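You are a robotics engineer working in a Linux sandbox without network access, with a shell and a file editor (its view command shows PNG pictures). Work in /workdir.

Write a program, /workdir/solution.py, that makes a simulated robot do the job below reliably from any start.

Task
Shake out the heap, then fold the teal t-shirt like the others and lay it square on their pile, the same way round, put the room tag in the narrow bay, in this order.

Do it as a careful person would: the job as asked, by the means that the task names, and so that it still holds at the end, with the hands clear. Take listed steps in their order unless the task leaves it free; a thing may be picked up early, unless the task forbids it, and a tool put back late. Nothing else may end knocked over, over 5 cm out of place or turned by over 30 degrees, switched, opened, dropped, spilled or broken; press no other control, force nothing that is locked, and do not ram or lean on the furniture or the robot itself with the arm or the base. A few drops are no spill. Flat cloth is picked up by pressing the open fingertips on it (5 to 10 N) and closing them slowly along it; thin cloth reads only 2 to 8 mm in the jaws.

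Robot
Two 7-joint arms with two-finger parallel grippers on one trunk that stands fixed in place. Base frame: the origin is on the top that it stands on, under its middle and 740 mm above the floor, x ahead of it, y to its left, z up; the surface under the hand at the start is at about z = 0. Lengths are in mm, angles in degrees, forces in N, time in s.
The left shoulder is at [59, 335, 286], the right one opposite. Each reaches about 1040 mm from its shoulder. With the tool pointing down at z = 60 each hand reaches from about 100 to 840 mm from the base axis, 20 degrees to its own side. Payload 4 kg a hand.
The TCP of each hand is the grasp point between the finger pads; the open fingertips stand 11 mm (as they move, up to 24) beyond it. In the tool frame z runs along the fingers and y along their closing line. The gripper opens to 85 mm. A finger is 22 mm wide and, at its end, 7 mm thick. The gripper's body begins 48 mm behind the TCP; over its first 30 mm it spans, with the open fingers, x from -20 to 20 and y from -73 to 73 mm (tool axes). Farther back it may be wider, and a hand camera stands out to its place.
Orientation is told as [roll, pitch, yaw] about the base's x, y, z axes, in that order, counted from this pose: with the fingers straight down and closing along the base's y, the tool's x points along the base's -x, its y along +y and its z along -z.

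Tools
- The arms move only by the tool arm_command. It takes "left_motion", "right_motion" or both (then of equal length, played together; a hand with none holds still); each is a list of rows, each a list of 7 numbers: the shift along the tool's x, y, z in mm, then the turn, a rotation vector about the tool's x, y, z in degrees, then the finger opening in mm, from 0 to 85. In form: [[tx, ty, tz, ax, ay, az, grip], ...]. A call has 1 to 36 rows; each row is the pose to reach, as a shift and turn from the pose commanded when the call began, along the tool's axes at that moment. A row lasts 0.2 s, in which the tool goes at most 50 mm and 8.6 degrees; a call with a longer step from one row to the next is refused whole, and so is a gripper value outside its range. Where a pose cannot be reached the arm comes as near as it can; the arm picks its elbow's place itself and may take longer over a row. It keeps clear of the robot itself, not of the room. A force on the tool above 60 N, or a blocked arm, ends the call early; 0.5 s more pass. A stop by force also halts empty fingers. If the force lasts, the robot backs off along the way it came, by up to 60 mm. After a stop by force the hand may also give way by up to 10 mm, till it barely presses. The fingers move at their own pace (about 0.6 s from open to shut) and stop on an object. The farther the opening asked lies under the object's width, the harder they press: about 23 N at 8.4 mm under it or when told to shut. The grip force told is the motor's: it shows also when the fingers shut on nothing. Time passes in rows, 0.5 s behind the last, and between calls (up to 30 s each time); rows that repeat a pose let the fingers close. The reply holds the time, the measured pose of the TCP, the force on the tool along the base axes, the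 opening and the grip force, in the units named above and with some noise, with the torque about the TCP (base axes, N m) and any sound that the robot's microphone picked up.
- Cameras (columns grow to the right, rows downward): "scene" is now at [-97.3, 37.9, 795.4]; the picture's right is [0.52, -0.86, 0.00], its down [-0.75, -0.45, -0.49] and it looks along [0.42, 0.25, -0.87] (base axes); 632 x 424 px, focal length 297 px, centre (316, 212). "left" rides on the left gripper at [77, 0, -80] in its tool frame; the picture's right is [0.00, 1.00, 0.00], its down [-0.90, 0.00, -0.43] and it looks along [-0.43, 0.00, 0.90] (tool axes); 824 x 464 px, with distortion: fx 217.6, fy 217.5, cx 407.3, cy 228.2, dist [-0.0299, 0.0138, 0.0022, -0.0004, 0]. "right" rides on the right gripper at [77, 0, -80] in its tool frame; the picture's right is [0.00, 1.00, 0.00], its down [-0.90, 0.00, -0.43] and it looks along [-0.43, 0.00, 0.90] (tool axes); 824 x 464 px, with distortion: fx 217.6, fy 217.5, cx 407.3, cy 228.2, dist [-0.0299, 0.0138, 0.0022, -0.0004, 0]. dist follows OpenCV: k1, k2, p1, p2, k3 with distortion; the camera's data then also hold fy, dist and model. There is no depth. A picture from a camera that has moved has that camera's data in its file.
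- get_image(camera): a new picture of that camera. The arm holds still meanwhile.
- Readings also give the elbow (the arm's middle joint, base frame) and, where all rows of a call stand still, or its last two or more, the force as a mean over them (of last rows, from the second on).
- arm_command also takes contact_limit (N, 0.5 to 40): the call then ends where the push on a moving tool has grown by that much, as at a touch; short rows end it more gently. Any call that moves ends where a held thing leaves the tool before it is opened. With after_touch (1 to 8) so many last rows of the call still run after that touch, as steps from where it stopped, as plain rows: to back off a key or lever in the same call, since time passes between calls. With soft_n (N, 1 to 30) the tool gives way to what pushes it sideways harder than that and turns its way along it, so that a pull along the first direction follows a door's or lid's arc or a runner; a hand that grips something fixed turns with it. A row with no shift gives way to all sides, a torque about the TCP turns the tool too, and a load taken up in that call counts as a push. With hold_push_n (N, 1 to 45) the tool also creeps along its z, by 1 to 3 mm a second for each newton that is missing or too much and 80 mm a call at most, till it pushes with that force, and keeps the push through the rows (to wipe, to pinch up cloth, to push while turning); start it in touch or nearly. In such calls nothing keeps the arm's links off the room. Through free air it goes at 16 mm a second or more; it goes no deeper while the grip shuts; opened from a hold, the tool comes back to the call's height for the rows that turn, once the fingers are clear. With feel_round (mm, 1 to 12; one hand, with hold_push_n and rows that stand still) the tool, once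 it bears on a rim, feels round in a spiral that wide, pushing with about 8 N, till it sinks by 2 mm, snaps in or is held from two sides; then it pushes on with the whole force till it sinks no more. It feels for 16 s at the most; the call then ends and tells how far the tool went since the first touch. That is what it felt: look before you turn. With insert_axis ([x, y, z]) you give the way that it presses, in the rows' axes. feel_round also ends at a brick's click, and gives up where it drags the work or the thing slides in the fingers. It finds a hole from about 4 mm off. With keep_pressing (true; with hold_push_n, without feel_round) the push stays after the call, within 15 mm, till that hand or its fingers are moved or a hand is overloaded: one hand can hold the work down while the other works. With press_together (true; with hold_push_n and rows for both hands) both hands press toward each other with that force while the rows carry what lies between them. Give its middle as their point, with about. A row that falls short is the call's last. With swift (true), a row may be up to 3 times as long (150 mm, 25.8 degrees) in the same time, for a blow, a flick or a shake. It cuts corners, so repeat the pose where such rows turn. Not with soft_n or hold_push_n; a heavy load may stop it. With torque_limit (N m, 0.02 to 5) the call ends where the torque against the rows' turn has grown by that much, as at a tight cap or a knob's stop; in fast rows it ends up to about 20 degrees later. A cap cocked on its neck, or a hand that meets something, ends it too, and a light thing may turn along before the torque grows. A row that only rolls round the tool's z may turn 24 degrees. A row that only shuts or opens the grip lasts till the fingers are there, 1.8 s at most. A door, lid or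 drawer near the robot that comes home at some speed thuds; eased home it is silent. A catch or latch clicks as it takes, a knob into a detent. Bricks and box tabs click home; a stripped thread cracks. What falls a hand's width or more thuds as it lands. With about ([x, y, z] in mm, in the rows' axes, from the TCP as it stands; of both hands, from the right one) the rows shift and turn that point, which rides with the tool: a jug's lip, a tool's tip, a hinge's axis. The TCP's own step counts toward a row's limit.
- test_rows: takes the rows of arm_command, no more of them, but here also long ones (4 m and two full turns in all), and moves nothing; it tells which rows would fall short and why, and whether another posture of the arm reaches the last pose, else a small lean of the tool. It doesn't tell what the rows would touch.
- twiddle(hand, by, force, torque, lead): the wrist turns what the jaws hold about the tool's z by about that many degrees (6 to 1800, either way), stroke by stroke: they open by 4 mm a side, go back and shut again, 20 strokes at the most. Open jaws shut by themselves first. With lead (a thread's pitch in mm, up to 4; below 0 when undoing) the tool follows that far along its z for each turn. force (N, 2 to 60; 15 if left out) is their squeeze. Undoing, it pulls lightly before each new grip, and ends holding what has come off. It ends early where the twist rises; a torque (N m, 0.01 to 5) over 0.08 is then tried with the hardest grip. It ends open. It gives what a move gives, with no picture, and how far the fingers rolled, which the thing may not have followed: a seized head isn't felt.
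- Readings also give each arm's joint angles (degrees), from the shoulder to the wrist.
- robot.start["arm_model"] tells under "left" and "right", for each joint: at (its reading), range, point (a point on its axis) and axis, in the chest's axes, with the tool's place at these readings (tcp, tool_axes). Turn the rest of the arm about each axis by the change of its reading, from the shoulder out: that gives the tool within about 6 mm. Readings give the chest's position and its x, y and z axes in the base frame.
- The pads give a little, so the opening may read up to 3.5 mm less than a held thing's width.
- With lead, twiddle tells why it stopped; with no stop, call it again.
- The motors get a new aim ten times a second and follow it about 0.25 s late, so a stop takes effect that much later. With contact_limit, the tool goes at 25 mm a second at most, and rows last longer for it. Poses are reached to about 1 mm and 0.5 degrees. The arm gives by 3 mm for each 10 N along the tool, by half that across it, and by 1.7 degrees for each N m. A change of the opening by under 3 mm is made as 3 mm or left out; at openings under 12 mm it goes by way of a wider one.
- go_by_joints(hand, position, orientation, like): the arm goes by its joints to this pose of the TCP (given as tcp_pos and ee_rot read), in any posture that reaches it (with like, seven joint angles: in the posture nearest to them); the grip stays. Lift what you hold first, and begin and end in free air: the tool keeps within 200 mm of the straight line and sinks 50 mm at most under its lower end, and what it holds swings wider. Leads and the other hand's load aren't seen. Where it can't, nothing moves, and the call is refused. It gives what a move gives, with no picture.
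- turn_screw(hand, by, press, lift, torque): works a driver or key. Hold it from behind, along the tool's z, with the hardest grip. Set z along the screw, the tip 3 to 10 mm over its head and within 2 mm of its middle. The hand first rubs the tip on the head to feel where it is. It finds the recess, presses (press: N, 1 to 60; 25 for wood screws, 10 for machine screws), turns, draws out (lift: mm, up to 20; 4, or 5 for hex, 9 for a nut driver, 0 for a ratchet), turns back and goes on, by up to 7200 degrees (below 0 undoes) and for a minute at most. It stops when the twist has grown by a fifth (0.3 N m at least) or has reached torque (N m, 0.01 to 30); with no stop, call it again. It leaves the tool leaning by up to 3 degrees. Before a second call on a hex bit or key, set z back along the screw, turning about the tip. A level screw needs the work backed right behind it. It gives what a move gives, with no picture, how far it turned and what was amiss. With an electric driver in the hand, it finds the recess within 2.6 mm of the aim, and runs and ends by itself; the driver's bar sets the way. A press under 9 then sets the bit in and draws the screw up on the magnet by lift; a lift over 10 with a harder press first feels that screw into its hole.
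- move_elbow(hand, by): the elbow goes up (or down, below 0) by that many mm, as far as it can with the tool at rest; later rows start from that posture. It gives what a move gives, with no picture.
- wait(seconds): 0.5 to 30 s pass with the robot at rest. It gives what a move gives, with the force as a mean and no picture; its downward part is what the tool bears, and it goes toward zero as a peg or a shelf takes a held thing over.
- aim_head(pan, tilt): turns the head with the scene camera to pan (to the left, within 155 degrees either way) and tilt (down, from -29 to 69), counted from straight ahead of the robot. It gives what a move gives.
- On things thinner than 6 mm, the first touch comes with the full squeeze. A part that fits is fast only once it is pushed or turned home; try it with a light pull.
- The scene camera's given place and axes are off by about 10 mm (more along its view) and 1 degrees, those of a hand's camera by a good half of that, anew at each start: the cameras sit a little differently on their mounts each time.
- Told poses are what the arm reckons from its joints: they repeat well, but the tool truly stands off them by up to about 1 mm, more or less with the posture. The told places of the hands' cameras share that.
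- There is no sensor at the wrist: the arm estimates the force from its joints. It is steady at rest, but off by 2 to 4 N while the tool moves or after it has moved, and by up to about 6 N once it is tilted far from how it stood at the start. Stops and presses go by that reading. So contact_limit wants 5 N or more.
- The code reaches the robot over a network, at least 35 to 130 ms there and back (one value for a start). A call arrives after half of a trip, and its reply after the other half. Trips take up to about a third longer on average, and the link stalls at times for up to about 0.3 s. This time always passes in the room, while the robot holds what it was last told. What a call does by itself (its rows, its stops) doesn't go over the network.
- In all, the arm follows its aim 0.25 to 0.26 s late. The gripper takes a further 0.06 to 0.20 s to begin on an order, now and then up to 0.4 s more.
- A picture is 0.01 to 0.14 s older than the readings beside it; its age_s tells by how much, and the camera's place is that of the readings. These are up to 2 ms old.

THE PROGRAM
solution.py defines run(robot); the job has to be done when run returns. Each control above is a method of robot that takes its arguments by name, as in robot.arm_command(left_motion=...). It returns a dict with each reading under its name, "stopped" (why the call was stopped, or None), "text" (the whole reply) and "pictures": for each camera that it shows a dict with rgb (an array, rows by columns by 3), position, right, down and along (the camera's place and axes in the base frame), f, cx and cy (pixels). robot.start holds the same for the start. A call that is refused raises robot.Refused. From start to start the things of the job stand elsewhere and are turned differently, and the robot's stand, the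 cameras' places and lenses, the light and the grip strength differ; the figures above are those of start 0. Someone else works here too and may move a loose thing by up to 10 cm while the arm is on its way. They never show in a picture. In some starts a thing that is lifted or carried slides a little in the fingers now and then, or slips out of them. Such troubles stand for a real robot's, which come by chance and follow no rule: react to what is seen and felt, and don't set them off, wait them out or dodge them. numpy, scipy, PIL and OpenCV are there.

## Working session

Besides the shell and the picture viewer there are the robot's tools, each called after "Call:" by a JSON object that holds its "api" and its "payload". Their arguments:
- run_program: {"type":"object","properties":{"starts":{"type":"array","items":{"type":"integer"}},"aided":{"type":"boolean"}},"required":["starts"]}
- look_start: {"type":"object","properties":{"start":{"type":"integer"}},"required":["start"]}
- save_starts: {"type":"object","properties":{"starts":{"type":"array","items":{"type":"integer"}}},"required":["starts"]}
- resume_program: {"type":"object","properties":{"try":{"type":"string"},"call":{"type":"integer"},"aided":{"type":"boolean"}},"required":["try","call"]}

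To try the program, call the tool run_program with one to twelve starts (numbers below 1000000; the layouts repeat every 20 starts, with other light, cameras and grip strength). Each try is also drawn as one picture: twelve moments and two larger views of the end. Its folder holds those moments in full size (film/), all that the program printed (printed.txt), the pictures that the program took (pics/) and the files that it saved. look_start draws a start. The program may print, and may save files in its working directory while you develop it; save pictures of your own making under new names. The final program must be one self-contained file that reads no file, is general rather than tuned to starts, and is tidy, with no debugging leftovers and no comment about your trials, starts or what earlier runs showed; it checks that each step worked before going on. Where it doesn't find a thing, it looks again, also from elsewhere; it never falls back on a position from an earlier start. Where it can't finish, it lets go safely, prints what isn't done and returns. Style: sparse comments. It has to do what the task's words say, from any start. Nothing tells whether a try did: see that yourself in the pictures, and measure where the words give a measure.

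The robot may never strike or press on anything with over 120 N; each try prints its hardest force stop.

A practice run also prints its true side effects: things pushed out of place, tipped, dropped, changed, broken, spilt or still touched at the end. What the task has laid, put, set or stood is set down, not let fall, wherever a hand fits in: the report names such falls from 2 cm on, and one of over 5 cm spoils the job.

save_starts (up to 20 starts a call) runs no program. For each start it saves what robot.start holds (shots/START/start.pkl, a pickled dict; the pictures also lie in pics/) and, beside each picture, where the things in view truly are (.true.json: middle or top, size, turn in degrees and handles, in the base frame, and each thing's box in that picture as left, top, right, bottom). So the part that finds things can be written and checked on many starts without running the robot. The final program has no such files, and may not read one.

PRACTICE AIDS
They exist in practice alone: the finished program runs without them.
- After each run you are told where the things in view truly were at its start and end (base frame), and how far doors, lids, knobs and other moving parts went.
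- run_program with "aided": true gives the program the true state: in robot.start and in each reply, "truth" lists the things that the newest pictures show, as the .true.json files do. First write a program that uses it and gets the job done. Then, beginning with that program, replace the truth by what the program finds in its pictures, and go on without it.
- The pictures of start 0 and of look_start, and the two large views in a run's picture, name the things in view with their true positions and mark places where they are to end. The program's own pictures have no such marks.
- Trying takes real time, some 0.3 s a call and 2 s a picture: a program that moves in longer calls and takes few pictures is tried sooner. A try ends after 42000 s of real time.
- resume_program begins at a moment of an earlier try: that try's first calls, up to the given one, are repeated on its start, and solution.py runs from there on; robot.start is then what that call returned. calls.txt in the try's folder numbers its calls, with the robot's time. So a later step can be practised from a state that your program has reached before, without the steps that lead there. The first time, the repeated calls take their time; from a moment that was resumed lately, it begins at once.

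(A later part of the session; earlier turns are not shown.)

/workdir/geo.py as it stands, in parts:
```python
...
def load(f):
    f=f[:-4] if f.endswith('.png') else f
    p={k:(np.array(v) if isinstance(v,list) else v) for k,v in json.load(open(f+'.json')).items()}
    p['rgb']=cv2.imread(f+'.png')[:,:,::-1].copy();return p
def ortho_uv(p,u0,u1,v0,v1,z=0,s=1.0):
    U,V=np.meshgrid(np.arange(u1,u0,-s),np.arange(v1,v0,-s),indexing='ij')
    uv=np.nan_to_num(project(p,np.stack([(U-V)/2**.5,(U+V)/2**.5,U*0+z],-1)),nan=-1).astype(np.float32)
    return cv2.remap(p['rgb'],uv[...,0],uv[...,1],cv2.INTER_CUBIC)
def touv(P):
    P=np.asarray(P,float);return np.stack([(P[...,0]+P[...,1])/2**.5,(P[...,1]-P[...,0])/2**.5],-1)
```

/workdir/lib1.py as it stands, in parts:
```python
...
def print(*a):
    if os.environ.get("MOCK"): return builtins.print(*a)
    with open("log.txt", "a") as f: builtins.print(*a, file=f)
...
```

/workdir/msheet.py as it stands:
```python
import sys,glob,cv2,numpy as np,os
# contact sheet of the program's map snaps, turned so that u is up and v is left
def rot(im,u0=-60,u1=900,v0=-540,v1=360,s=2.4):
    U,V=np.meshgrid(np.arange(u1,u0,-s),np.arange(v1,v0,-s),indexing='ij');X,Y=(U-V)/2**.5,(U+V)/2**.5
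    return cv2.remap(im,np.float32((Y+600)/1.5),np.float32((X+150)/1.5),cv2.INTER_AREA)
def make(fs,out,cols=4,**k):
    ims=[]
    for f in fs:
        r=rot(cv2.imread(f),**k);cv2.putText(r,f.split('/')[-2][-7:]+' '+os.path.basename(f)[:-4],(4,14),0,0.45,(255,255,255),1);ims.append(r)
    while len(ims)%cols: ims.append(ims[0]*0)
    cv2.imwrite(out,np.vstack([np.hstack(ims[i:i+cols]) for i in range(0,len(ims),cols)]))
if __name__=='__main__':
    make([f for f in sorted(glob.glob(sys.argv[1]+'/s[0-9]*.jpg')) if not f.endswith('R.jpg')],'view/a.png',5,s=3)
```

```bash
cd /workdir; python3 - <<'EOF'
import msheet,glob
fs=[f for n in (3,11,18,4,8,12) for f in sorted(glob.glob(f'runs/008_start{n}/s[0-9]*.jpg')) if not f.endswith('R.jpg') and any(k in f for k in('shoulders','flat'))]
msheet.make(fs,'view/a.png',4,u0=30,u1=600,v0=-490,v1=80,s=1.4)
EOF
for n in 3 18 4; do grep -o 'REFUSED.*\|[a-z]* hand [a-z]* [^|]*\|TEXT [^N][^|]*' runs/008_start$n/log.txt | cut -c1-200; done; for n in 3 11 18 4 8 12; do grep -h 'VARIANT\|length\|span\|ELBOW' runs/008_start$n/log.txt | cut -c1-90; done
```

```text
left hand out of reach, approached as far as the arm can: row 3 (row 3: the arm would meet the other arm; short by 22.0 mm and 1.0 degrees) 
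left hand out of reach, approached as far as the arm can: row 1 (row 1: the arm would meet the other arm; short by 19.0 mm and 1.0 degrees) 
left hand out of reach, approached as far as the arm can: row 1 (row 1: the arm would meet the other arm; short by 19.0 mm and 1.0 degrees) 
TEXT stopped in row 4 (right hand): the force on the tool passed its limit at 78 N (the readings are from after the stop) (hand on the other arm); the commanded pose is now the measured one 
right hand out of reach, approached as far as the arm can: row 2 (row 2: the arm would meet the other arm; short by 26.0 mm and 1.0 degrees) 
right hand out of reach, approached as far as the arm can: row 1 (row 1: the arm would meet the other arm; short by 66.0 mm and 3.0 degrees) 
right hand out of reach, approached as far as the arm can: row 1 (row 1: the arm would meet the other arm; short by 27.0 mm and 1.0 degrees) 
right hand out of reach, approached as far as the arm can: row 1 (row 1: the arm would meet the other arm; short by 21.0 mm and 1.0 degrees) 
left hand out of reach, approached as far as the arm can: row 2 (row 2: the arm would meet the other arm; short by 44.0 mm and 3.0 degrees) 
left hand out of reach, approached as far as the arm can: row 1 (row 1: the arm would meet the other arm; short by 25.0 mm and 2.0 degrees) 
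left hand out of reach, approached as far as the arm can: row 1 (row 1: the arm would meet the other arm; short by 50.0 mm and 4.0 degrees) 
left hand out of reach, approached as far as the arm can: row 2 (row 2: the arm would meet the other arm; short by 6.0 mm and 0.0 degrees) 
[0] VARIANT 125 along out hem fold
[761] span 408.6126313170204
[1245] ELBOW right 39 53.7 [74.5, 31.8, 20.4, 103.9, -14.5, 47.0, -44.7]
[1610] length 356.6837115856157 width 319.1780745796161 axis 45.38452965958451 mid -5.4559
[1627] ELBOW left 140 78.9 [2.0, 45.3, -69.8, 84.1, 35.5, 88.8, -117.8]
[1638] ELBOW left 240 83.0 [3.0, 60.4, -84.3, 83.8, 55.8, 91.7, -129.6]
[1658] ELBOW left 243 89.1 [31.1, 36.1, -14.4, 85.1, 8.3, 63.2, -91.2]
[0] VARIANT 125 across on collar fold
[72] ELBOW left 33 16.0 [-42.0, 45.0, -13.8, 50.3, 10.1, 85.6, 31.3]
[807] span 424.62903166571493
[1244] ELBOW left 30 56.2 [25.0, 23.3, -21.8, 132.6, 32.0, 53.8, 12.9]
[1542] length 453.5380699195697 width 314.3159042460187 axis 47.86240522611175 mid 20.6745
[1551] ELBOW left 30 78.1 [41.4, 48.8, 19.1, 68.3, -15.7, 65.5, -69.8]
[1998] ELBOW left 93 109.7 [-10.9, 27.2, -20.1, 113.1, 9.4, 36.6, 28.3]
[2069] ELBOW right 24 125.7 [55.0, 22.3, 28.5, 81.9, -10.9, 78.4, 21.4]
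[2084] ELBOW left 51 132.1 [7.8, 31.6, -17.2, 103.1, 12.5, 47.0, 11.0]
[0] VARIANT 110 along on hem fold
[824] span 418.4745300686725
[1241] ELBOW right 33 54.8 [74.3, 32.5, 19.6, 102.1, -13.7, 47.9, -43.8]
[1613] length 363.5783764969317 width 312.9987417990658 axis 46.37850939284261 mid -2.2509
[0] VARIANT 150 along out hem open
[741] span 418.2605380336235
[1212] ELBOW right 29 52.5 [73.9, 30.2, 23.5, 107.1, -15.7, 45.8, -42.1]
[1566] length 373.2719879800448 width 318.54570226130033 axis 31.105327178167325 mid -1.80
[1577] ELBOW left 57 73.7 [2.7, 30.7, -58.0, 89.1, 19.2, 88.4, -102.9]
[1588] ELBOW left 146 77.8 [-0.5, 47.4, -79.9, 89.4, 38.0, 91.1, -119.6]
[1603] ELBOW left 218 83.4 [30.3, 27.7, -17.6, 90.5, 6.5, 72.2, -85.4]
[0] VARIANT 125 across out collar fold
[69] ELBOW left 25 14.2 [-34.8, 46.7, -15.1, 47.5, 10.9, 86.6, 23.6]
[801] span 396.9754462795682
[1273] ELBOW left 31 56.9 [14.3, 20.1, -25.3, 133.0, 30.5, 48.2, 20.3]
[1583] length 435.7041826367685 width 319.4000345953657 axis 44.848290435271224 mid -4.690
[1594] ELBOW left 30 78.1 [43.5, 46.5, 19.4, 74.0, -15.9, 62.3, -67.1]
[1926] ELBOW left 27 106.0 [-10.0, 29.5, -16.0, 108.5, 6.2, 39.3, 36.6]
[1970] ELBOW right 37 123.6 [57.2, 21.7, 30.3, 83.5, -11.2, 77.9, 18.7]
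[1988] ELBOW left 68 130.4 [9.6, 32.4, -12.0, 100.6, 8.2, 47.8, 19.9]
[0] VARIANT 150 across on hem fold
[70] ELBOW left 27 15.1 [-37.2, 43.3, -17.4, 54.6, 12.2, 83.7, 22.8]
[785] span 422.4630700444218
[1243] ELBOW left 38 58.1 [18.0, 23.9, -23.1, 134.2, 40.3, 53.4, 16.0]
[1542] length 388.1677658862041 width 321.00035287183755 axis 47.06381972845696 mid -1.795
[1552] ELBOW left 26 79.2 [38.7, 48.1, 15.5, 69.0, -12.5, 64.3, -69.8]
```

View /workdir/view/a.png

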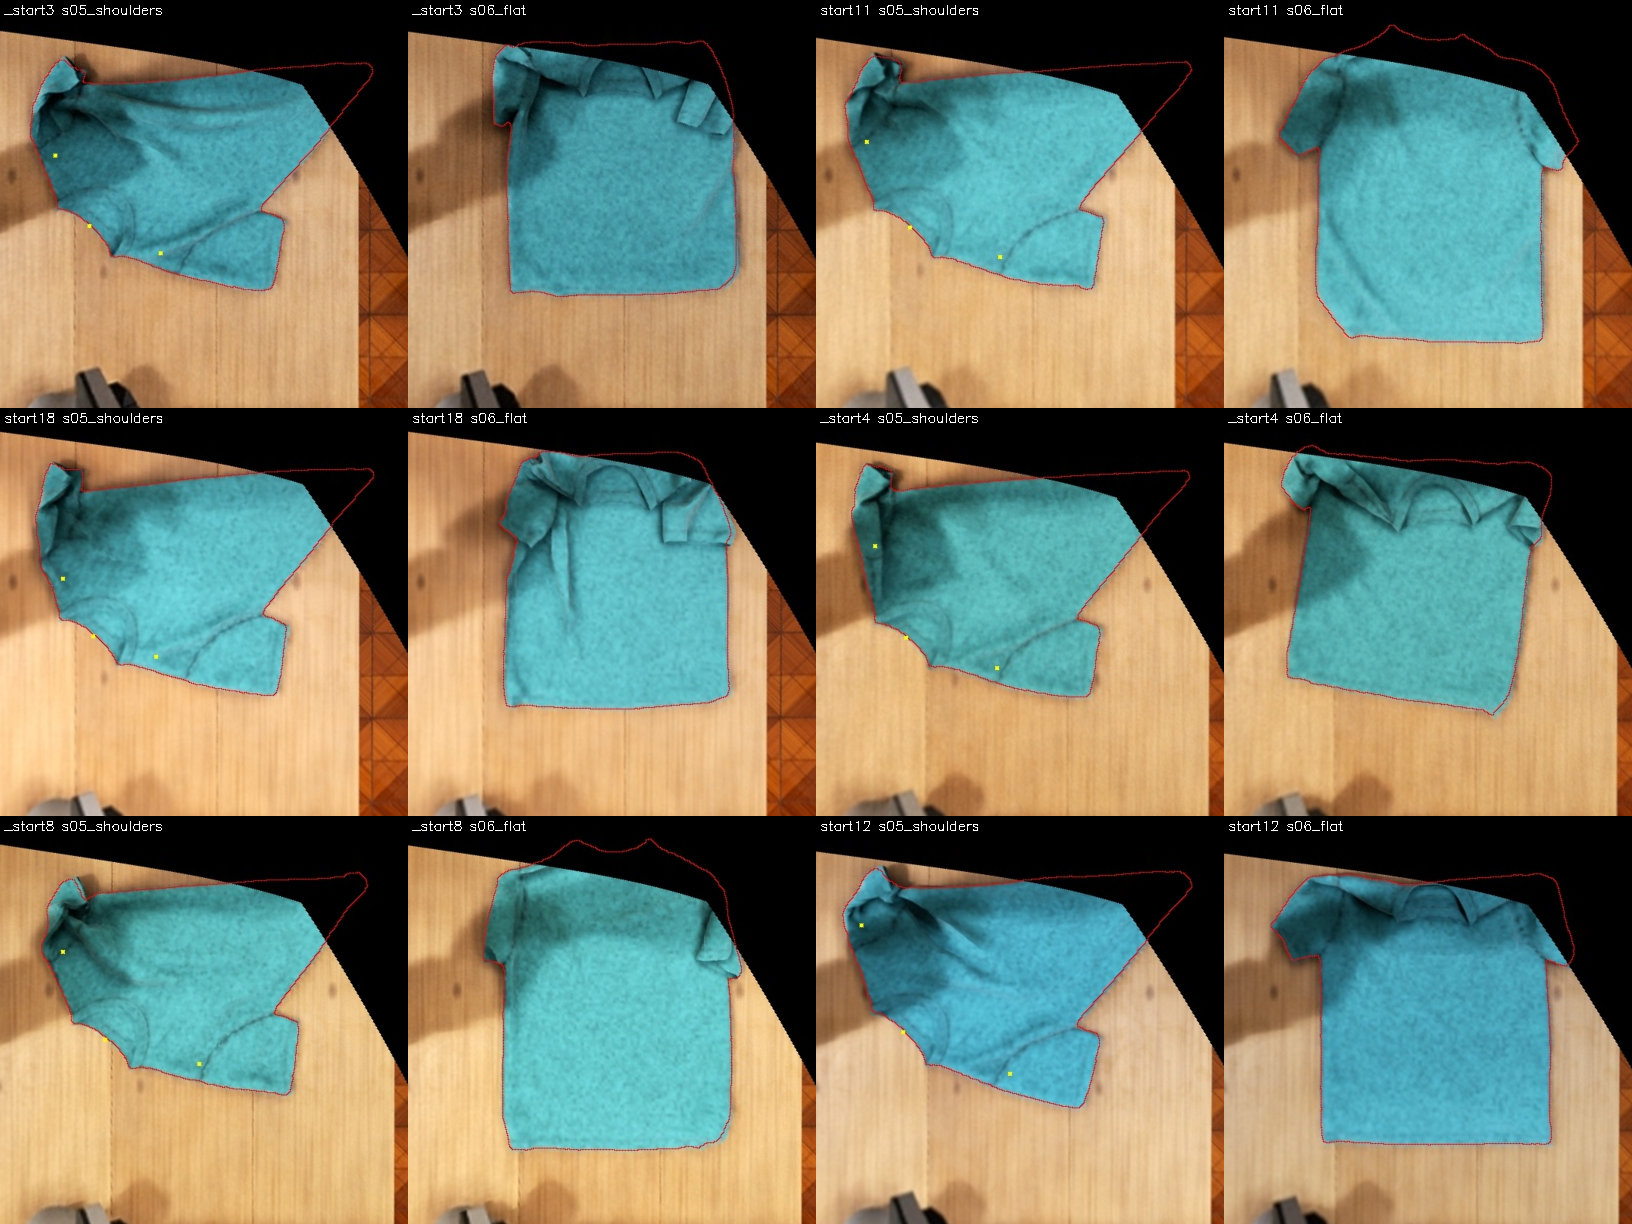

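```bash
cd /workdir; python3 - <<'EOF'
import msheet,glob,cv2,numpy as np
rows=[]
for n in (11,8,12):
    fs=sorted(glob.glob(f'runs/008_start{n}/s[0-9]*.jpg'));g=lambda k:[f for f in fs if f.endswith(k+'.jpg')][0]
    ims=[msheet.rot(cv2.imread(g(k)),u0=-20,u1=580,v0=-460,v1=40,s=1.5) for k in('flatR','side-1R','side1R','halfR')]+[msheet.rot(cv2.imread(g('final')),u0=400,u1=1000,v0=-460,v1=40,s=1.5)]
    rows.append(np.hstack(ims))
cv2.imwrite('view/a.png',np.vstack(rows))
EOF
for n in 11 8; do sed -n '/^.[0-9]*. length/,$p' runs/008_start$n/log.txt | grep 'hold_push\|side\|strip\|package\|final' | sed 's/np.float64//g; s/ q\[[^]]*\]//g; s/\(\.[0-9]\)[0-9]*/\1/g' | cut -c1-220; done
```

```text
[1542] side -1 {'right': ((111.6), (-431.3)), 'left': ((168.3), (-169.6))}
[1636] MOVE 8 {'hold_push_n': 7} t=82.1 miss 3 r [336, -135, 27, -132, 0, 0] w 3.6 F [2.0, -1.5, 5.9] l [555, 21, 28, -132, 1, 0] w 4.3 F [0.8, -2.1, 3.8] 
[1793] side 1 {'right': ((114.9), (-409.9)), 'left': ((170.2), (-139.1))}
[1876] MOVE 8 {'hold_push_n': 7} t=96.2 miss 4 r [183, 39, 28, -132, -10, -11] w 2.9 F [-1.8, 1.9, 6.9] l [323, 274, 28, -132, -4, -4] w 3.6 F [-3.4, 2.5, 7.5] 
[1983] strip x [(-445, (-91.0), (49.0)), (-364, (-89.0), (89.0)), (-283, (-96.0), (92.0)), (-202, (-99.0), (97.0)), (-121, (-99.0), (97.0)), (-40, (-95.0), (94.0))] y -460.6 -2.3
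[2030] MOVE 8 {'hold_push_n': 7} t=116.0 miss 15 l [471, 283, 46, -222, 4, -4] w 27.5 F [-2.5, -0.2, 0.0] r [571, 184, 58, -221, -13, 12] w 28.8 F [-0.8, -0.4, 0.0] 
[2072] package x -99.3 100.1 y -458.6 -90.7
[2127] MOVE 8 {'hold_push_n': 7} t=135.4 miss 4 l [460, 166, 28, -222, 0, 0] w 4.0 F [-0.2, 1.8, 6.5] 
[2336] final -123.8 183.5 -82.8 117.5
[1583] side -1 {'right': ((129.1), (-409.7)), 'left': ((144.2), (-178.2))}
[1658] MOVE 8 {'hold_push_n': 7} t=81.4 miss 2 r [353, -127, 27, -135, 0, 0] w 3.7 F [0.8, -2.7, 7.0] l [526, 24, 28, -135, 1, 0] w 3.2 F [0.6, -2.3, 5.3] 
[1760] side 1 {'right': ((126.2), (-412.4)), 'left': ((153.4), (-154.8))}
[1827] MOVE 8 {'hold_push_n': 7} t=93.4 miss 3 r [172, 57, 28, -135, -11, -10] w 3.2 F [-2.2, 0.5, 7.3] l [332, 253, 28, -135, -1, -1] w 5.3 F [-3.1, 0.6, 9.0] 
[1912] strip x [(-421, (-90.0), (94.0)), (-344, (-92.0), (95.0)), (-268, (-98.0), (92.0)), (-192, (-98.0), (90.0)), (-116, (-107.0), (90.0)), (-40, (-103.0), (92.0))] y -436.0 -1.0
[1940] MOVE 8 {'hold_push_n': 7} t=111.9 miss 19 l [495, 294, 68, -225, 5, -5] w 36.3 F [0.4, -0.7, 0.9] r [577, 175, 114, -219, -11, 12] w 39.1 F [-1.2, 1.0, 0.5] 
[1973] package x -107.0 94.7 y -433.6 -77.8
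[2028] MOVE 8 {'hold_push_n': 7} t=133.8 miss 5 l [477, 175, 26, -225, 0, 0] w 3.7 F [2.0, 0.7, 6.6] 
[2212] final -105.5 194.8 -92.1 117.3
```

View /workdir/view/a.png

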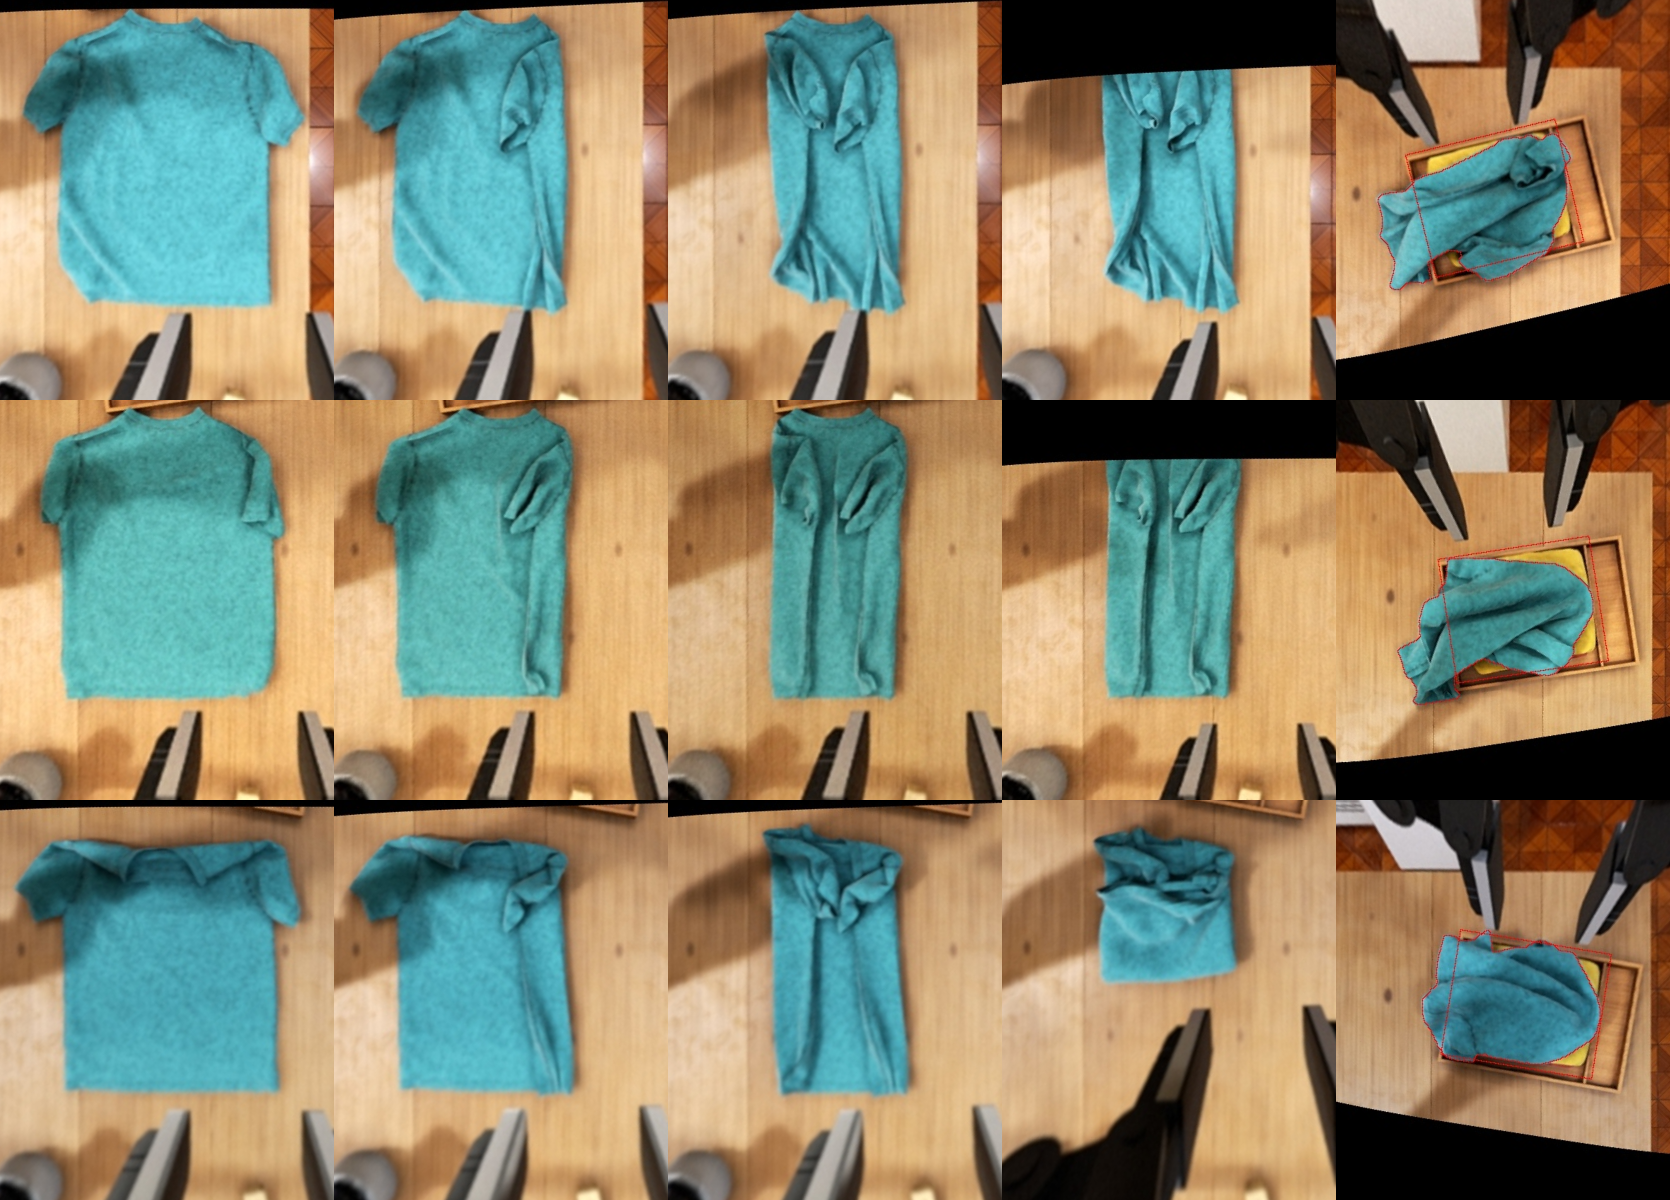

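```bash
cd /workdir; f(){ sed 's/np.float64//g; s/ F \[[^]]*\]//g; s/\(\.[0-9]\)[0-9]*/\1/g; s/^TEXT \([^|]*\)|.*| \([a-z]* hand [^|]*\)|.*/TEXT \1 \2/' | grep -v TRUTH | cut -c1-235; }; echo 8; sed -n '/strip x/,/package/p' runs/008_start8/log.txt | f | tail -n +2; echo 12; sed -n '/strip x/,/package/p' runs/008_start12/log.txt | f | tail -n +2; echo 18;  sed -n '/ length/,$p' runs/008_start18/log.txt | f | tail -n +2; echo 3;  sed -n '/ length/,$p' runs/008_start3/log.txt | f | head -5; for n in 3 11 18 4 8 12; do grep -c TEXT runs/008_start$n/log.txt; done
```

```text
8
[1922] MOVE 6 {'swift': True} t=104.3 miss 46 l [492, 296, 119, -225, 4, -4] w 36.3 q[-28,36,-43,108,29,44,15] r [572, 164, 154, -213, -11, 11] w 39.1 q[38,76,47,2,-63,104,-73] 
TEXT None  right hand out of reach, approached as far as the arm can: row 6 (row 6: joint 4 at its end (1 is at the shoulder); short by 46.0 mm and 12.0 degrees) 
[1926] ELBOW left 27 106.0 [-10.0, 29.5, -16.0, 108.5, 6.2, 39.3, 36.6]
[1930] MOVE 1 {'swift': True} t=107.8 miss 42 l [495, 294, 120, -225, 4, -4] w 36.3 q[-10,29,-16,108,6,39,36] r [573, 166, 151, -214, -11, 11] w 39.1 q[39,75,47,4,-62,103,-73] 
TEXT None  right hand out of reach, approached as far as the arm can: row 1 (row 1: joint 4 at its end (1 is at the shoulder); short by 42.0 mm and 11.0 degrees) 
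[1933] MOVE 1 {'swift': True} t=109.3 miss 39 l [495, 294, 120, -225, 4, -5] w 36.3 q[-10,29,-16,108,6,39,37] r [574, 167, 148, -215, -11, 12] w 39.1 q[38,76,48,3,-64,104,-75] 
TEXT None  right hand out of reach, approached as far as the arm can: row 1 (row 1: joint 4 at its end (1 is at the shoulder); short by 39.0 mm and 10.0 degrees) 
[1938] MOVE 4  t=111.2 miss 85 l [495, 294, 70, -225, 4, -4] w 36.3 q[-8,35,-14,111,8,30,35] r [578, 174, 114, -219, -11, 12] w 39.1 q[38,79,52,2,-69,101,-78] 
TEXT None  right hand out of reach, approached as far as the arm can: row 2 (row 2: joint 4 at its end (1 is at the shoulder); short by 36.0 mm and 3.0 degrees) 
[1940] MOVE 8 {'hold_push_n': 7} t=111.9 miss 19 l [495, 294, 68, -225, 5, -5] w 36.3 q[-9,35,-14,112,8,30,36] r [577, 175, 114, -219, -11, 12] w 39.1 q[38,79,52,2,-69,101,-79] 
TEXT None  right hand out of reach, approached as far as the arm can: row 1 (row 1: joint 4 at its end (1 is at the shoulder); short by 20.0 mm and 7.0 degrees) 
[1955] MOVE 16  t=117.0 miss 2 l [217, 19, 84, -225, 5, -5] w 0.0 q[49,26,-21,128,28,24,-48] r [308, -95, 129, -219, -11, 12] w 0.0 q[80,43,79,122,-57,76,-10] 
[1959] MOVE 5  t=118.7 miss 1 l [205, 7, 149, -225, 4, -5] w 36.1 q[44,18,-29,122,19,38,-41] r [295, -107, 195, -219, -11, 12] w 36.1 q[87,36,89,119,-47,80,-17] 
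[1965] MOVE 7 {'swift': True} t=121.5 miss 1 l [239, 126, 299, -135, -14, 17] w 36.1 q[47,13,-2,98,0,92,-94] r [422, -57, 299, -135, 0, 0] w 36.1 q[78,31,68,84,-29,84,36] 
[1970] ELBOW right 37 123.6 [57.2, 21.7, 30.3, 83.5, -11.2, 77.9, 18.7]
[1973] package x -107.0 94.7 y -433.6 -77.8
12
[1938] MOVE 6 {'swift': True} t=106.9 miss 4 l [215, 10, 122, -223, 4, -4] w 29.5 q[36,25,-39,123,30,36,-53] r [318, -92, 122, -223, -13, 12] w 29.5 q[55,28,38,119,-41,55,-34] 
[1957] MOVE 3  t=108.7 miss 1 l [218, 8, 32, -223, 5, -4] w 26.8 q[51,35,-19,128,48,18,-69] r [315, -93, 33, -223, -13, 12] w 26.8 q[49,40,30,123,-56,45,-19] 
[2000] MOVE 8 {'hold_push_n': 7} t=110.8 miss 4 l [228, 17, 29, -223, 4, -5] w 3.2 q[50,35,-18,129,49,16,-68] r [322, -82, 30, -223, -13, 12] w 4.0 q[50,41,30,120,-55,46,-21] 
[2061] MOVE 12  t=113.8 miss 3 l [410, 214, 42, -223, 4, -4] w 3.2 q[-6,36,-29,125,42,22,-14] r [517, 127, 44, -223, -13, 12] w 3.5 q[48,65,31,54,-47,77,-59] 
[2090] MOVE 5  t=115.3 miss 3 l [423, 227, 108, -223, 5, -4] w 36.5 q[-18,30,-42,120,32,35,-2] r [528, 139, 107, -223, -13, 12] w 35.5 q[47,64,34,45,-47,86,-64] 
[2100] MOVE 7 {'swift': True} t=118.2 miss 1 l [355, 245, 300, -133, -16, 4] w 36.5 q[16,13,0,95,0,88,-63] r [544, 68, 300, -133, 0, 0] w 35.5 q[33,50,-23,32,18,99,2] 
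[2104] package x -102.7 95.4 y -216.5 11.7
18
[1613] side -1 {'right': ((124.1), (-336.3)), 'left': ((126.4), (-110.2))}
[1620] MOVE 5 {'swift': True} t=75.5 miss 2 r [393, -99, 120, -134, 0, 0] w 28.4 q[31,28,-4,110,3,43,9] l [553, 63, 120, -134, 0, 0] w 29.6 q[26,44,-4,77,3,59,-77] 
[1655] MOVE 3  t=78.0 miss 1 r [395, -98, 29, -134, 0, 0] w 28.4 q[33,38,-2,114,3,28,9] l [552, 63, 29, -134, 0, 0] w 26.8 q[27,51,-3,81,4,48,-77] 
[1714] MOVE 8 {'hold_push_n': 7} t=80.2 miss 3 r [387, -89, 28, -134, 0, 0] w 7.2 q[35,38,-2,114,2,27,7] l [544, 71, 28, -134, 1, 0] w 3.2 q[26,50,-4,84,4,45,-77] 
[1772] MOVE 8  t=82.5 miss 4 r [342, -49, 33, -134, 0, 0] w 3.2 q[44,37,-1,116,2,28,0] l [497, 116, 34, -134, 0, 0] w 3.2 q[24,44,-3,98,4,38,-75] 
[1808] MOVE 5  t=84.0 miss 2 l [483, 129, 100, -134, 0, 0] w 36.4 q[23,35,-4,99,3,45,-74] r [329, -38, 98, -134, 0, 0] w 36.0 q[46,29,-1,113,1,38,-2] 
[1817] MOVE 4 {'swift': True} t=85.9 miss 2 l [278, 177, 370, -134, -19, 14] w 36.4 q[30,11,-6,87,1,106,-82] r [465, 0, 369, -134, 0, 0] w 36.0 q[38,30,-1,55,0,95,7] 
[1821] side 1 {'right': ((127.9), (-327.9)), 'left': ((120.3), (-253.9))}
[1829] MOVE 5 {'swift': True} t=89.7 miss 252 r [378, 34, 286, -133, -3, -4] w 33.2 q[47,29,-2,72,1,84,-3] l [269, 168, 270, -134, -15, 5] w 33.2 q[-16,18,-63,105,9,81,-97] 
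TEXT None  right hand out of reach, approached as far as the arm can: row 2 (row 2: the arm would meet the other arm; short by 26.0 mm and 1.0 degrees) 
[1833] MOVE 3 {'swift': True} t=91.1 miss 234 r [366, 39, 275, -133, -4, -4] w 28.0 q[48,29,-3,74,1,83,-4] l [265, 162, 220, -133, -12, 1] w 28.4 q[-19,20,-65,114,10,67,-98] 
TEXT None  right hand out of reach, approached as far as the arm can: row 1 (row 1: the arm would meet the other arm; short by 66.0 mm and 3.0 degrees) 
[1836] MOVE 3 {'swift': True} t=91.9 miss 182 r [329, 54, 240, -133, -5, -6] w 28.0 q[53,30,-2,78,0,79,-8] l [262, 159, 188, -134, -10, -2] w 28.4 q[-19,21,-64,121,12,57,-98] 
TEXT None  right hand out of reach, approached as far as the arm can: row 1 (row 1: the arm would meet the other arm; short by 27.0 mm and 1.0 degrees) 
[1839] MOVE 6  t=92.7 miss 224 r [315, 59, 219, -133, -6, -7] w 28.0 q[54,32,-2,80,0,76,-10] l [261, 156, 158, -134, -10, -3] w 28.4 q[-15,23,-60,124,15,50,-100] 
TEXT None  right hand out of reach, approached as far as the arm can: row 1 (row 1: the arm would meet the other arm; short by 21.0 mm and 1.0 degrees) 
3
[1610] length 356.6 width 319.1 axis 45.3 mid -5.4
[1610] side -1 {'right': ((134.9), (-327.5)), 'left': ((130.7), (-227.9))}
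[1623] MOVE 5 {'swift': True} t=77.4 miss 178 r [434, -66, 219, -135, 0, 0] w 37.5 q[32,25,-5,91,2,64,8] l [389, 63, 233, -135, -9, 6] w 36.3 q[0,57,-88,84,48,99,-130] 
TEXT None  left hand out of reach, approached as far as the arm can: row 3 (row 3: the arm would meet the other arm; short by 22.0 mm and 1.0 degrees) 
[1627] ELBOW left 140 78.9 [2.0, 45.3, -69.8, 84.1, 35.5, 88.8, -117.8]
4
5
4
4
5
0
```

```bash
cd /workdir; for n in 11 8 12; do echo $n; sed -n '/shoulders/,$p;/span/,$p' runs/008_start$n/log.txt | grep 'TRUTH left\|hold_push' | sed 's/ F \[[^]]*\]//g; s/ q\[[^]]*\]//g; s/\]\] \([0-9.]* [0-9.]*\) .*/]] \1/' | uniq -f1 | cut -c1-150; done; ls runs/008_start11/pics | grep png | tr '\n' ' '; python3 - <<'EOF'
import geo,glob,cv2,numpy as np
rows=[]
for n in (11,8):
    fs=sorted(glob.glob(f'runs/008_start{n}/pics/*_right.png'))
    ims=[geo.ortho_uv(geo.load(fs[k]),50,560,-430,10,6,.85)[:,:,::-1] for k in(-6,-5,-4)]
    rows.append(np.hstack(ims))
cv2.imwrite('view/a.png',np.vstack(rows))
EOF
```

```text
11
[1008] MOVE 8 {'hold_push_n': 7} t=37.0 miss 2 r [449, 13, 26, -78, 0, 0] w 4.0 
[1229] TRUTH left [[672, 38, 1], [390, 76, 2], [355, 342, 18], [345, -67, 8], [236, 164, 2]] 0.67 30.0
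[1302] MOVE 8 {'hold_push_n': 7} t=59.6 miss 5 l [278, 285, 28, -266, -2, 28] w 2.9 r [296, 47, 26, -86, 0, 0] w 2.3 
[1540] TRUTH left [[346, -173, 2], [192, 59, 2], [330, 270, 1], [563, 29, 1], [535, 237, 2]] 0.91 26.0
[1636] MOVE 8 {'hold_push_n': 7} t=82.1 miss 3 r [336, -135, 27, -132, 0, 0] w 3.6 l [555, 21, 28, -132, 1, 0] w 4.3 
[1791] TRUTH left [[307, -134, 3], [192, 59, 2], [330, 270, 1], [470, 105, 19], [535, 236, 2]] 0.73 29.0
[1876] MOVE 8 {'hold_push_n': 7} t=96.2 miss 4 r [183, 39, 28, -132, -10, -11] w 2.9 l [323, 274, 28, -132, -4, -4] w 3.6 
[1981] TRUTH left [[310, -137, 3], [207, 30, 2], [424, 176, 12], [472, 101, 19], [533, 236, 2]] 0.53 43.0
[2030] MOVE 8 {'hold_push_n': 7} t=116.0 miss 15 l [471, 283, 46, -222, 4, -4] w 27.5 r [571, 184, 58, -221, -13, 12] w 28.8 
[2070] TRUTH left [[310, -137, 3], [207, 30, 2], [424, 177, 12], [472, 101, 19], [533, 236, 2]] 0.53 43.0
[2127] MOVE 8 {'hold_push_n': 7} t=135.4 miss 4 l [460, 166, 28, -222, 0, 0] w 4.0 
[2334] TRUTH left [[469, 341, 2], [507, 511, 8], [714, 348, 96], [556, 286, 18], [679, 327, 67]] 0.35 107.0
8
[1018] MOVE 8 {'hold_push_n': 7} t=37.3 miss 3 r [465, 46, 26, -74, 0, 1] w 4.4 
[1256] TRUTH left [[660, 67, 2], [377, 72, 1], [355, 315, 17], [370, -74, 8], [250, 156, 2]] 0.63 36.0
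[1339] MOVE 8 {'hold_push_n': 7} t=60.8 miss 3 l [296, 279, 28, -264, -2, 20] w 3.2 r [320, 40, 26, -84, 0, 0] w 5.3 
[1581] TRUTH left [[357, -129, 1], [149, 50, 4], [367, 257, 1], [545, 35, 20], [537, 243, 2]] 0.87 29.0
[1658] MOVE 8 {'hold_push_n': 7} t=81.4 miss 2 r [353, -127, 27, -135, 0, 0] w 3.7 l [526, 24, 28, -135, 1, 0] w 3.2 
[1758] TRUTH left [[296, -85, 18], [149, 50, 4], [367, 257, 1], [456, 123, 24], [537, 243, 2]] 0.71 29.0
[1827] MOVE 8 {'hold_push_n': 7} t=93.4 miss 3 r [172, 57, 28, -135, -11, -10] w 3.2 l [332, 253, 28, -135, -1, -1] w 5.3 
[1910] TRUTH left [[294, -83, 18], [212, -14, 20], [403, 211, 18], [457, 122, 24], [537, 244, 2]] 0.54 32.0
[1940] MOVE 8 {'hold_push_n': 7} t=111.9 miss 19 l [495, 294, 68, -225, 5, -5] w 36.3 r [577, 175, 114, -219, -11, 12] w 39.1 
[1971] TRUTH left [[294, -83, 18], [212, -14, 20], [403, 211, 18], [457, 122, 24], [537, 244, 2]] 0.54 32.0
[2028] MOVE 8 {'hold_push_n': 7} t=133.8 miss 5 l [477, 175, 26, -225, 0, 0] w 3.7 
[2210] TRUTH left [[459, 315, 18], [439, 391, 18], [580, 411, 51], [615, 288, 81], [701, 289, 59]] 0.32 94.0
12
[987] MOVE 8 {'hold_push_n': 7} t=36.2 miss 4 r [428, 11, 26, -80, 0, 0] w 3.5 
[1227] TRUTH left [[670, 40, 2], [396, 85, 2], [361, 349, 24], [335, -61, 7], [240, 182, 2]] 0.68 31.0
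[1301] MOVE 8 {'hold_push_n': 7} t=61.6 miss 3 l [305, 321, 28, -270, 0, 30] w 2.8 r [305, 35, 26, -90, 0, 0] w 2.8 
[1540] TRUTH left [[368, -165, 2], [144, 65, 2], [329, 308, 1], [577, 64, 1], [470, 180, 6]] 0.84 40.0
[1616] MOVE 8 {'hold_push_n': 7} t=82.5 miss 3 r [359, -128, 26, -133, 0, 0] w 2.5 l [560, 32, 27, -133, 1, 0] w 4.5 
[1717] TRUTH left [[305, -104, 11], [144, 65, 2], [329, 308, 1], [490, 124, 21], [469, 185, 7]] 0.67 51.0
[1811] MOVE 8 {'hold_push_n': 7} t=96.2 miss 4 r [183, 60, 28, -133, -10, -11] w 2.8 l [339, 304, 28, -133, -1, -2] w 3.5 
[1930] TRUTH left [[304, -105, 11], [216, 17, 26], [465, 177, 13], [490, 122, 21], [474, 198, 6]] 0.49 50.0
[2000] MOVE 8 {'hold_push_n': 7} t=110.8 miss 4 l [228, 17, 29, -223, 4, -5] w 3.2 r [322, -82, 30, -223, -13, 12] w 4.0 
[2103] TRUTH left [[517, 130, 41], [433, 228, 13], [462, 177, 12], [491, 123, 19], [474, 198, 7]] 0.27 52.0
[2166] MOVE 8 {'hold_push_n': 7} t=126.9 miss 4 l [389, 87, 28, -223, 0, 0] w 4.8 
[2318] TRUTH left [[630, 366, 52], [663, 364, 49], [647, 468, 23], [529, 360, 7], [574, 409, 29]] 0.29 109.0
000_left.png 000_right.png 000_scene.png 002_left.png 003_right.png 006_left.png 007_right.png 009_left.png 010_right.png 014_left.png 022_right.png 033_left.png 034_right.png 035_left.png 045_scene.png 049_left.png 050_right.png 060_left.png 061_right.png 070_left.png 071_right.png 085_left.png 086_right.png 095_right.png 096_scene.png 101_left.png 102_right.png 
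```

View /workdir/view/a.png

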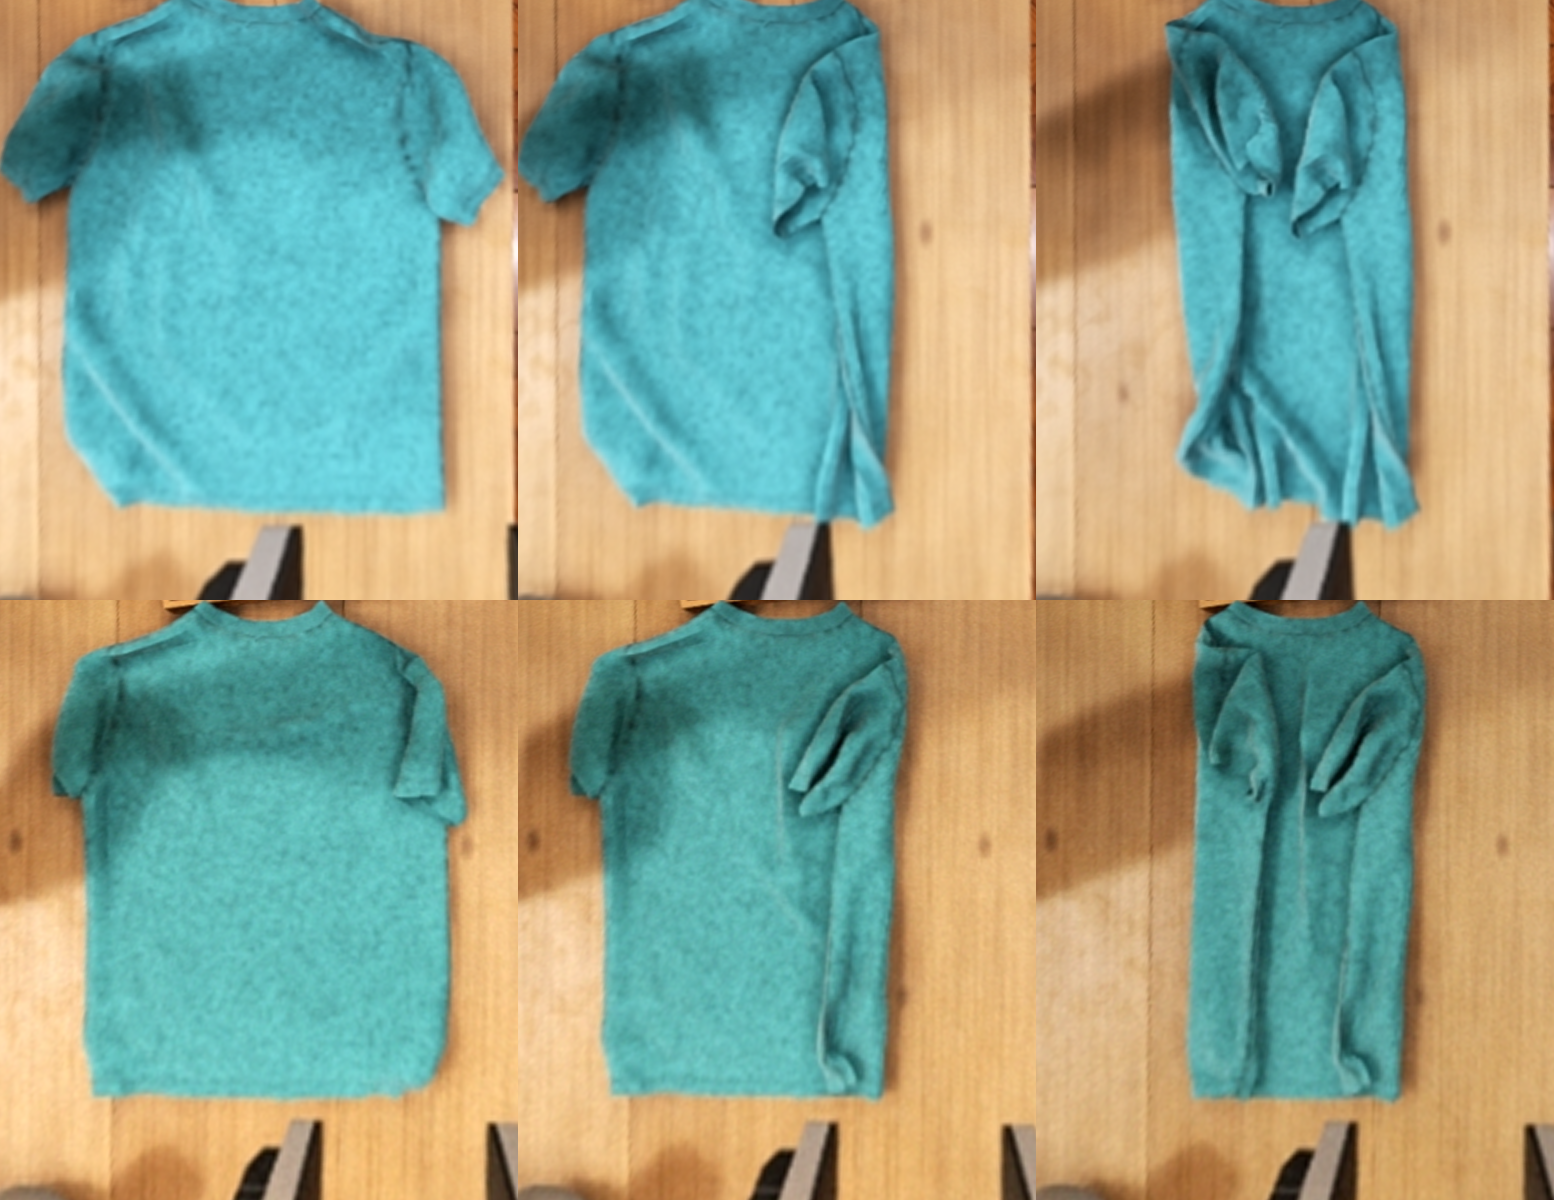

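```bash
cd /workdir; ls runs/003_start0/pics | grep png | tr '\n' ' '; python3 - <<'EOF'
import geo,glob,cv2,numpy as np
rows=[]
for ns in ((0,2,4),(6,13,17)):
  ims=[]
  for n in ns:
    fs=sorted(glob.glob(f'runs/003_start{n}/pics/*_left.png'))
    best=min(fs,key=lambda f:np.linalg.norm(geo.touv(geo.load(f)['position'][:2])-[660,-220])+geo.load(f)['position'][2]*.3)
    p=geo.load(best);print(best,p['position'].round());u=590 if n==13 else 700
    ims.append(geo.ortho_uv(p,u-180,u+180,-480,20,18,.95)[:,:,::-1])
  rows.append(np.hstack(ims))
cv2.imwrite('view/a.png',np.vstack(rows))
EOF
```

```text
000_left.png 000_right.png 000_scene.png 002_left.png 003_right.png 004_scene.png runs/003_start0/pics/002_left.png [558. 375. 279.]
runs/003_start2/pics/002_left.png [569. 329. 280.]
runs/003_start4/pics/002_left.png [582. 301. 301.]
runs/003_start6/pics/002_left.png [584. 314. 307.]
runs/003_start13/pics/002_left.png [532. 234. 300.]
runs/003_start17/pics/002_left.png [577. 341. 283.]
```

View /workdir/view/a.png

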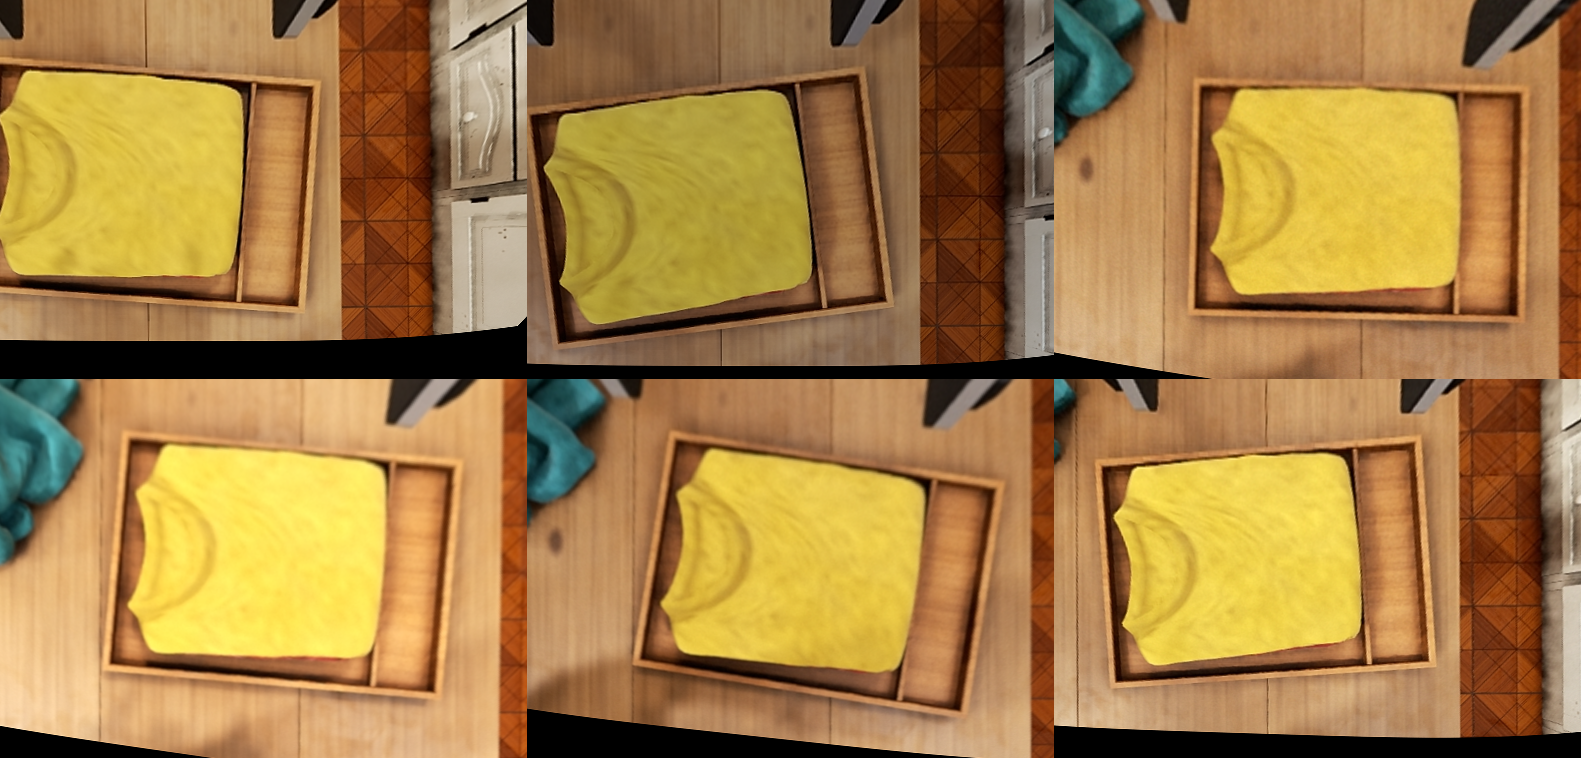

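```bash
cd /workdir; python3 - <<'EOF'
import geo,glob,cv2,numpy as np,json
ims=[]
for n in (0,2,4,6,8,11,13,14,16,17):
    p=geo.load(f'runs/003_start{n}/pics/003_right.png')
    T={t['name']:t for f in glob.glob(f'shots/{n}/pics/*.true.json') for t in json.load(open(f))['things']}
    u,v=geo.touv(T['room tag']['centre'][:2]);print(n,p['position'].round(),round(u),round(v),T['room tag']['yaw'])
    ims.append(geo.ortho_uv(p,u-140,u+140,v-140,v+140,17,1)[:280,:280,::-1])
cv2.imwrite('view/a.png',np.vstack([np.hstack(ims[:5]),np.hstack(ims[5:])]))
for n in range(20):
    T={t['name']:t for f in glob.glob(f'shots/{n}/pics/*.true.json') for t in json.load(open(f))['things']}
    print(n,T['room tag']['centre'][:2],geo.touv(T['room tag']['centre'][:2]).round(),T['room tag']['yaw'],end=' | ')
EOF
```

```text
0 [ 257. -125.  410.] -20 -202 73.0
2 [ 257. -126.  411.] -47 -259 20.0
4 [ 261. -112.  414.] -44 -361 52.0
6 [ 261. -104.  404.] -40 -363 51.0
8 [ 262. -106.  403.] -40 -326 34.0
11 [ 257. -125.  410.] -41 -303 27.0
13 [ 261. -106.  405.] -124 -351 43.0
14 [ 257. -126.  410.] -117 -343 39.0
16 [ 260. -114.  405.] -25 -336 29.0
17 [ 257. -127.  410.] -16 -236 61.0
0 [129.0, -157.0] [ -20. -202.] 73.0 | 1 [144.0, -195.0] [ -36. -240.] 26.0 | 2 [150.0, -216.0] [ -47. -259.] 20.0 | 3 [167.0, -228.0] [ -43. -279.] 25.0 | 4 [224.0, -286.0] [ -44. -361.] 52.0 | 5 [131.0, -194.0] [ -45. -230.] 46.0 | 6 [228.0, -285.0] [ -40. -363.] 51.0 | 7 [221.0, -273.0] [ -37. -349.] 40.0 | 8 [202.0, -259.0] [ -40. -326.] 34.0 | 9 [128.0, -192.0] [ -45. -226.] 37.0 | 10 [142.0, -180.0] [ -27. -228.] 33.0 | 11 [185.0, -243.0] [ -41. -303.] 27.0 | 12 [220.0, -271.0] [ -36. -347.] 58.0 | 13 [161.0, -336.0] [-124. -351.] 43.0 | 14 [160.0, -325.0] [-117. -343.] 39.0 | 15 [143.0, -198.0] [ -39. -241.]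 42.0 | 16 [220.0, -255.0] [ -25. -336.] 29.0 | 17 [156.0, -178.0] [ -16. -236.] 61.0 | 18 [168.0, -237.0] [ -49. -286.] 64.0 | 19 [128.0, -195.0] [ -47. -228.] 31.0 | 
```

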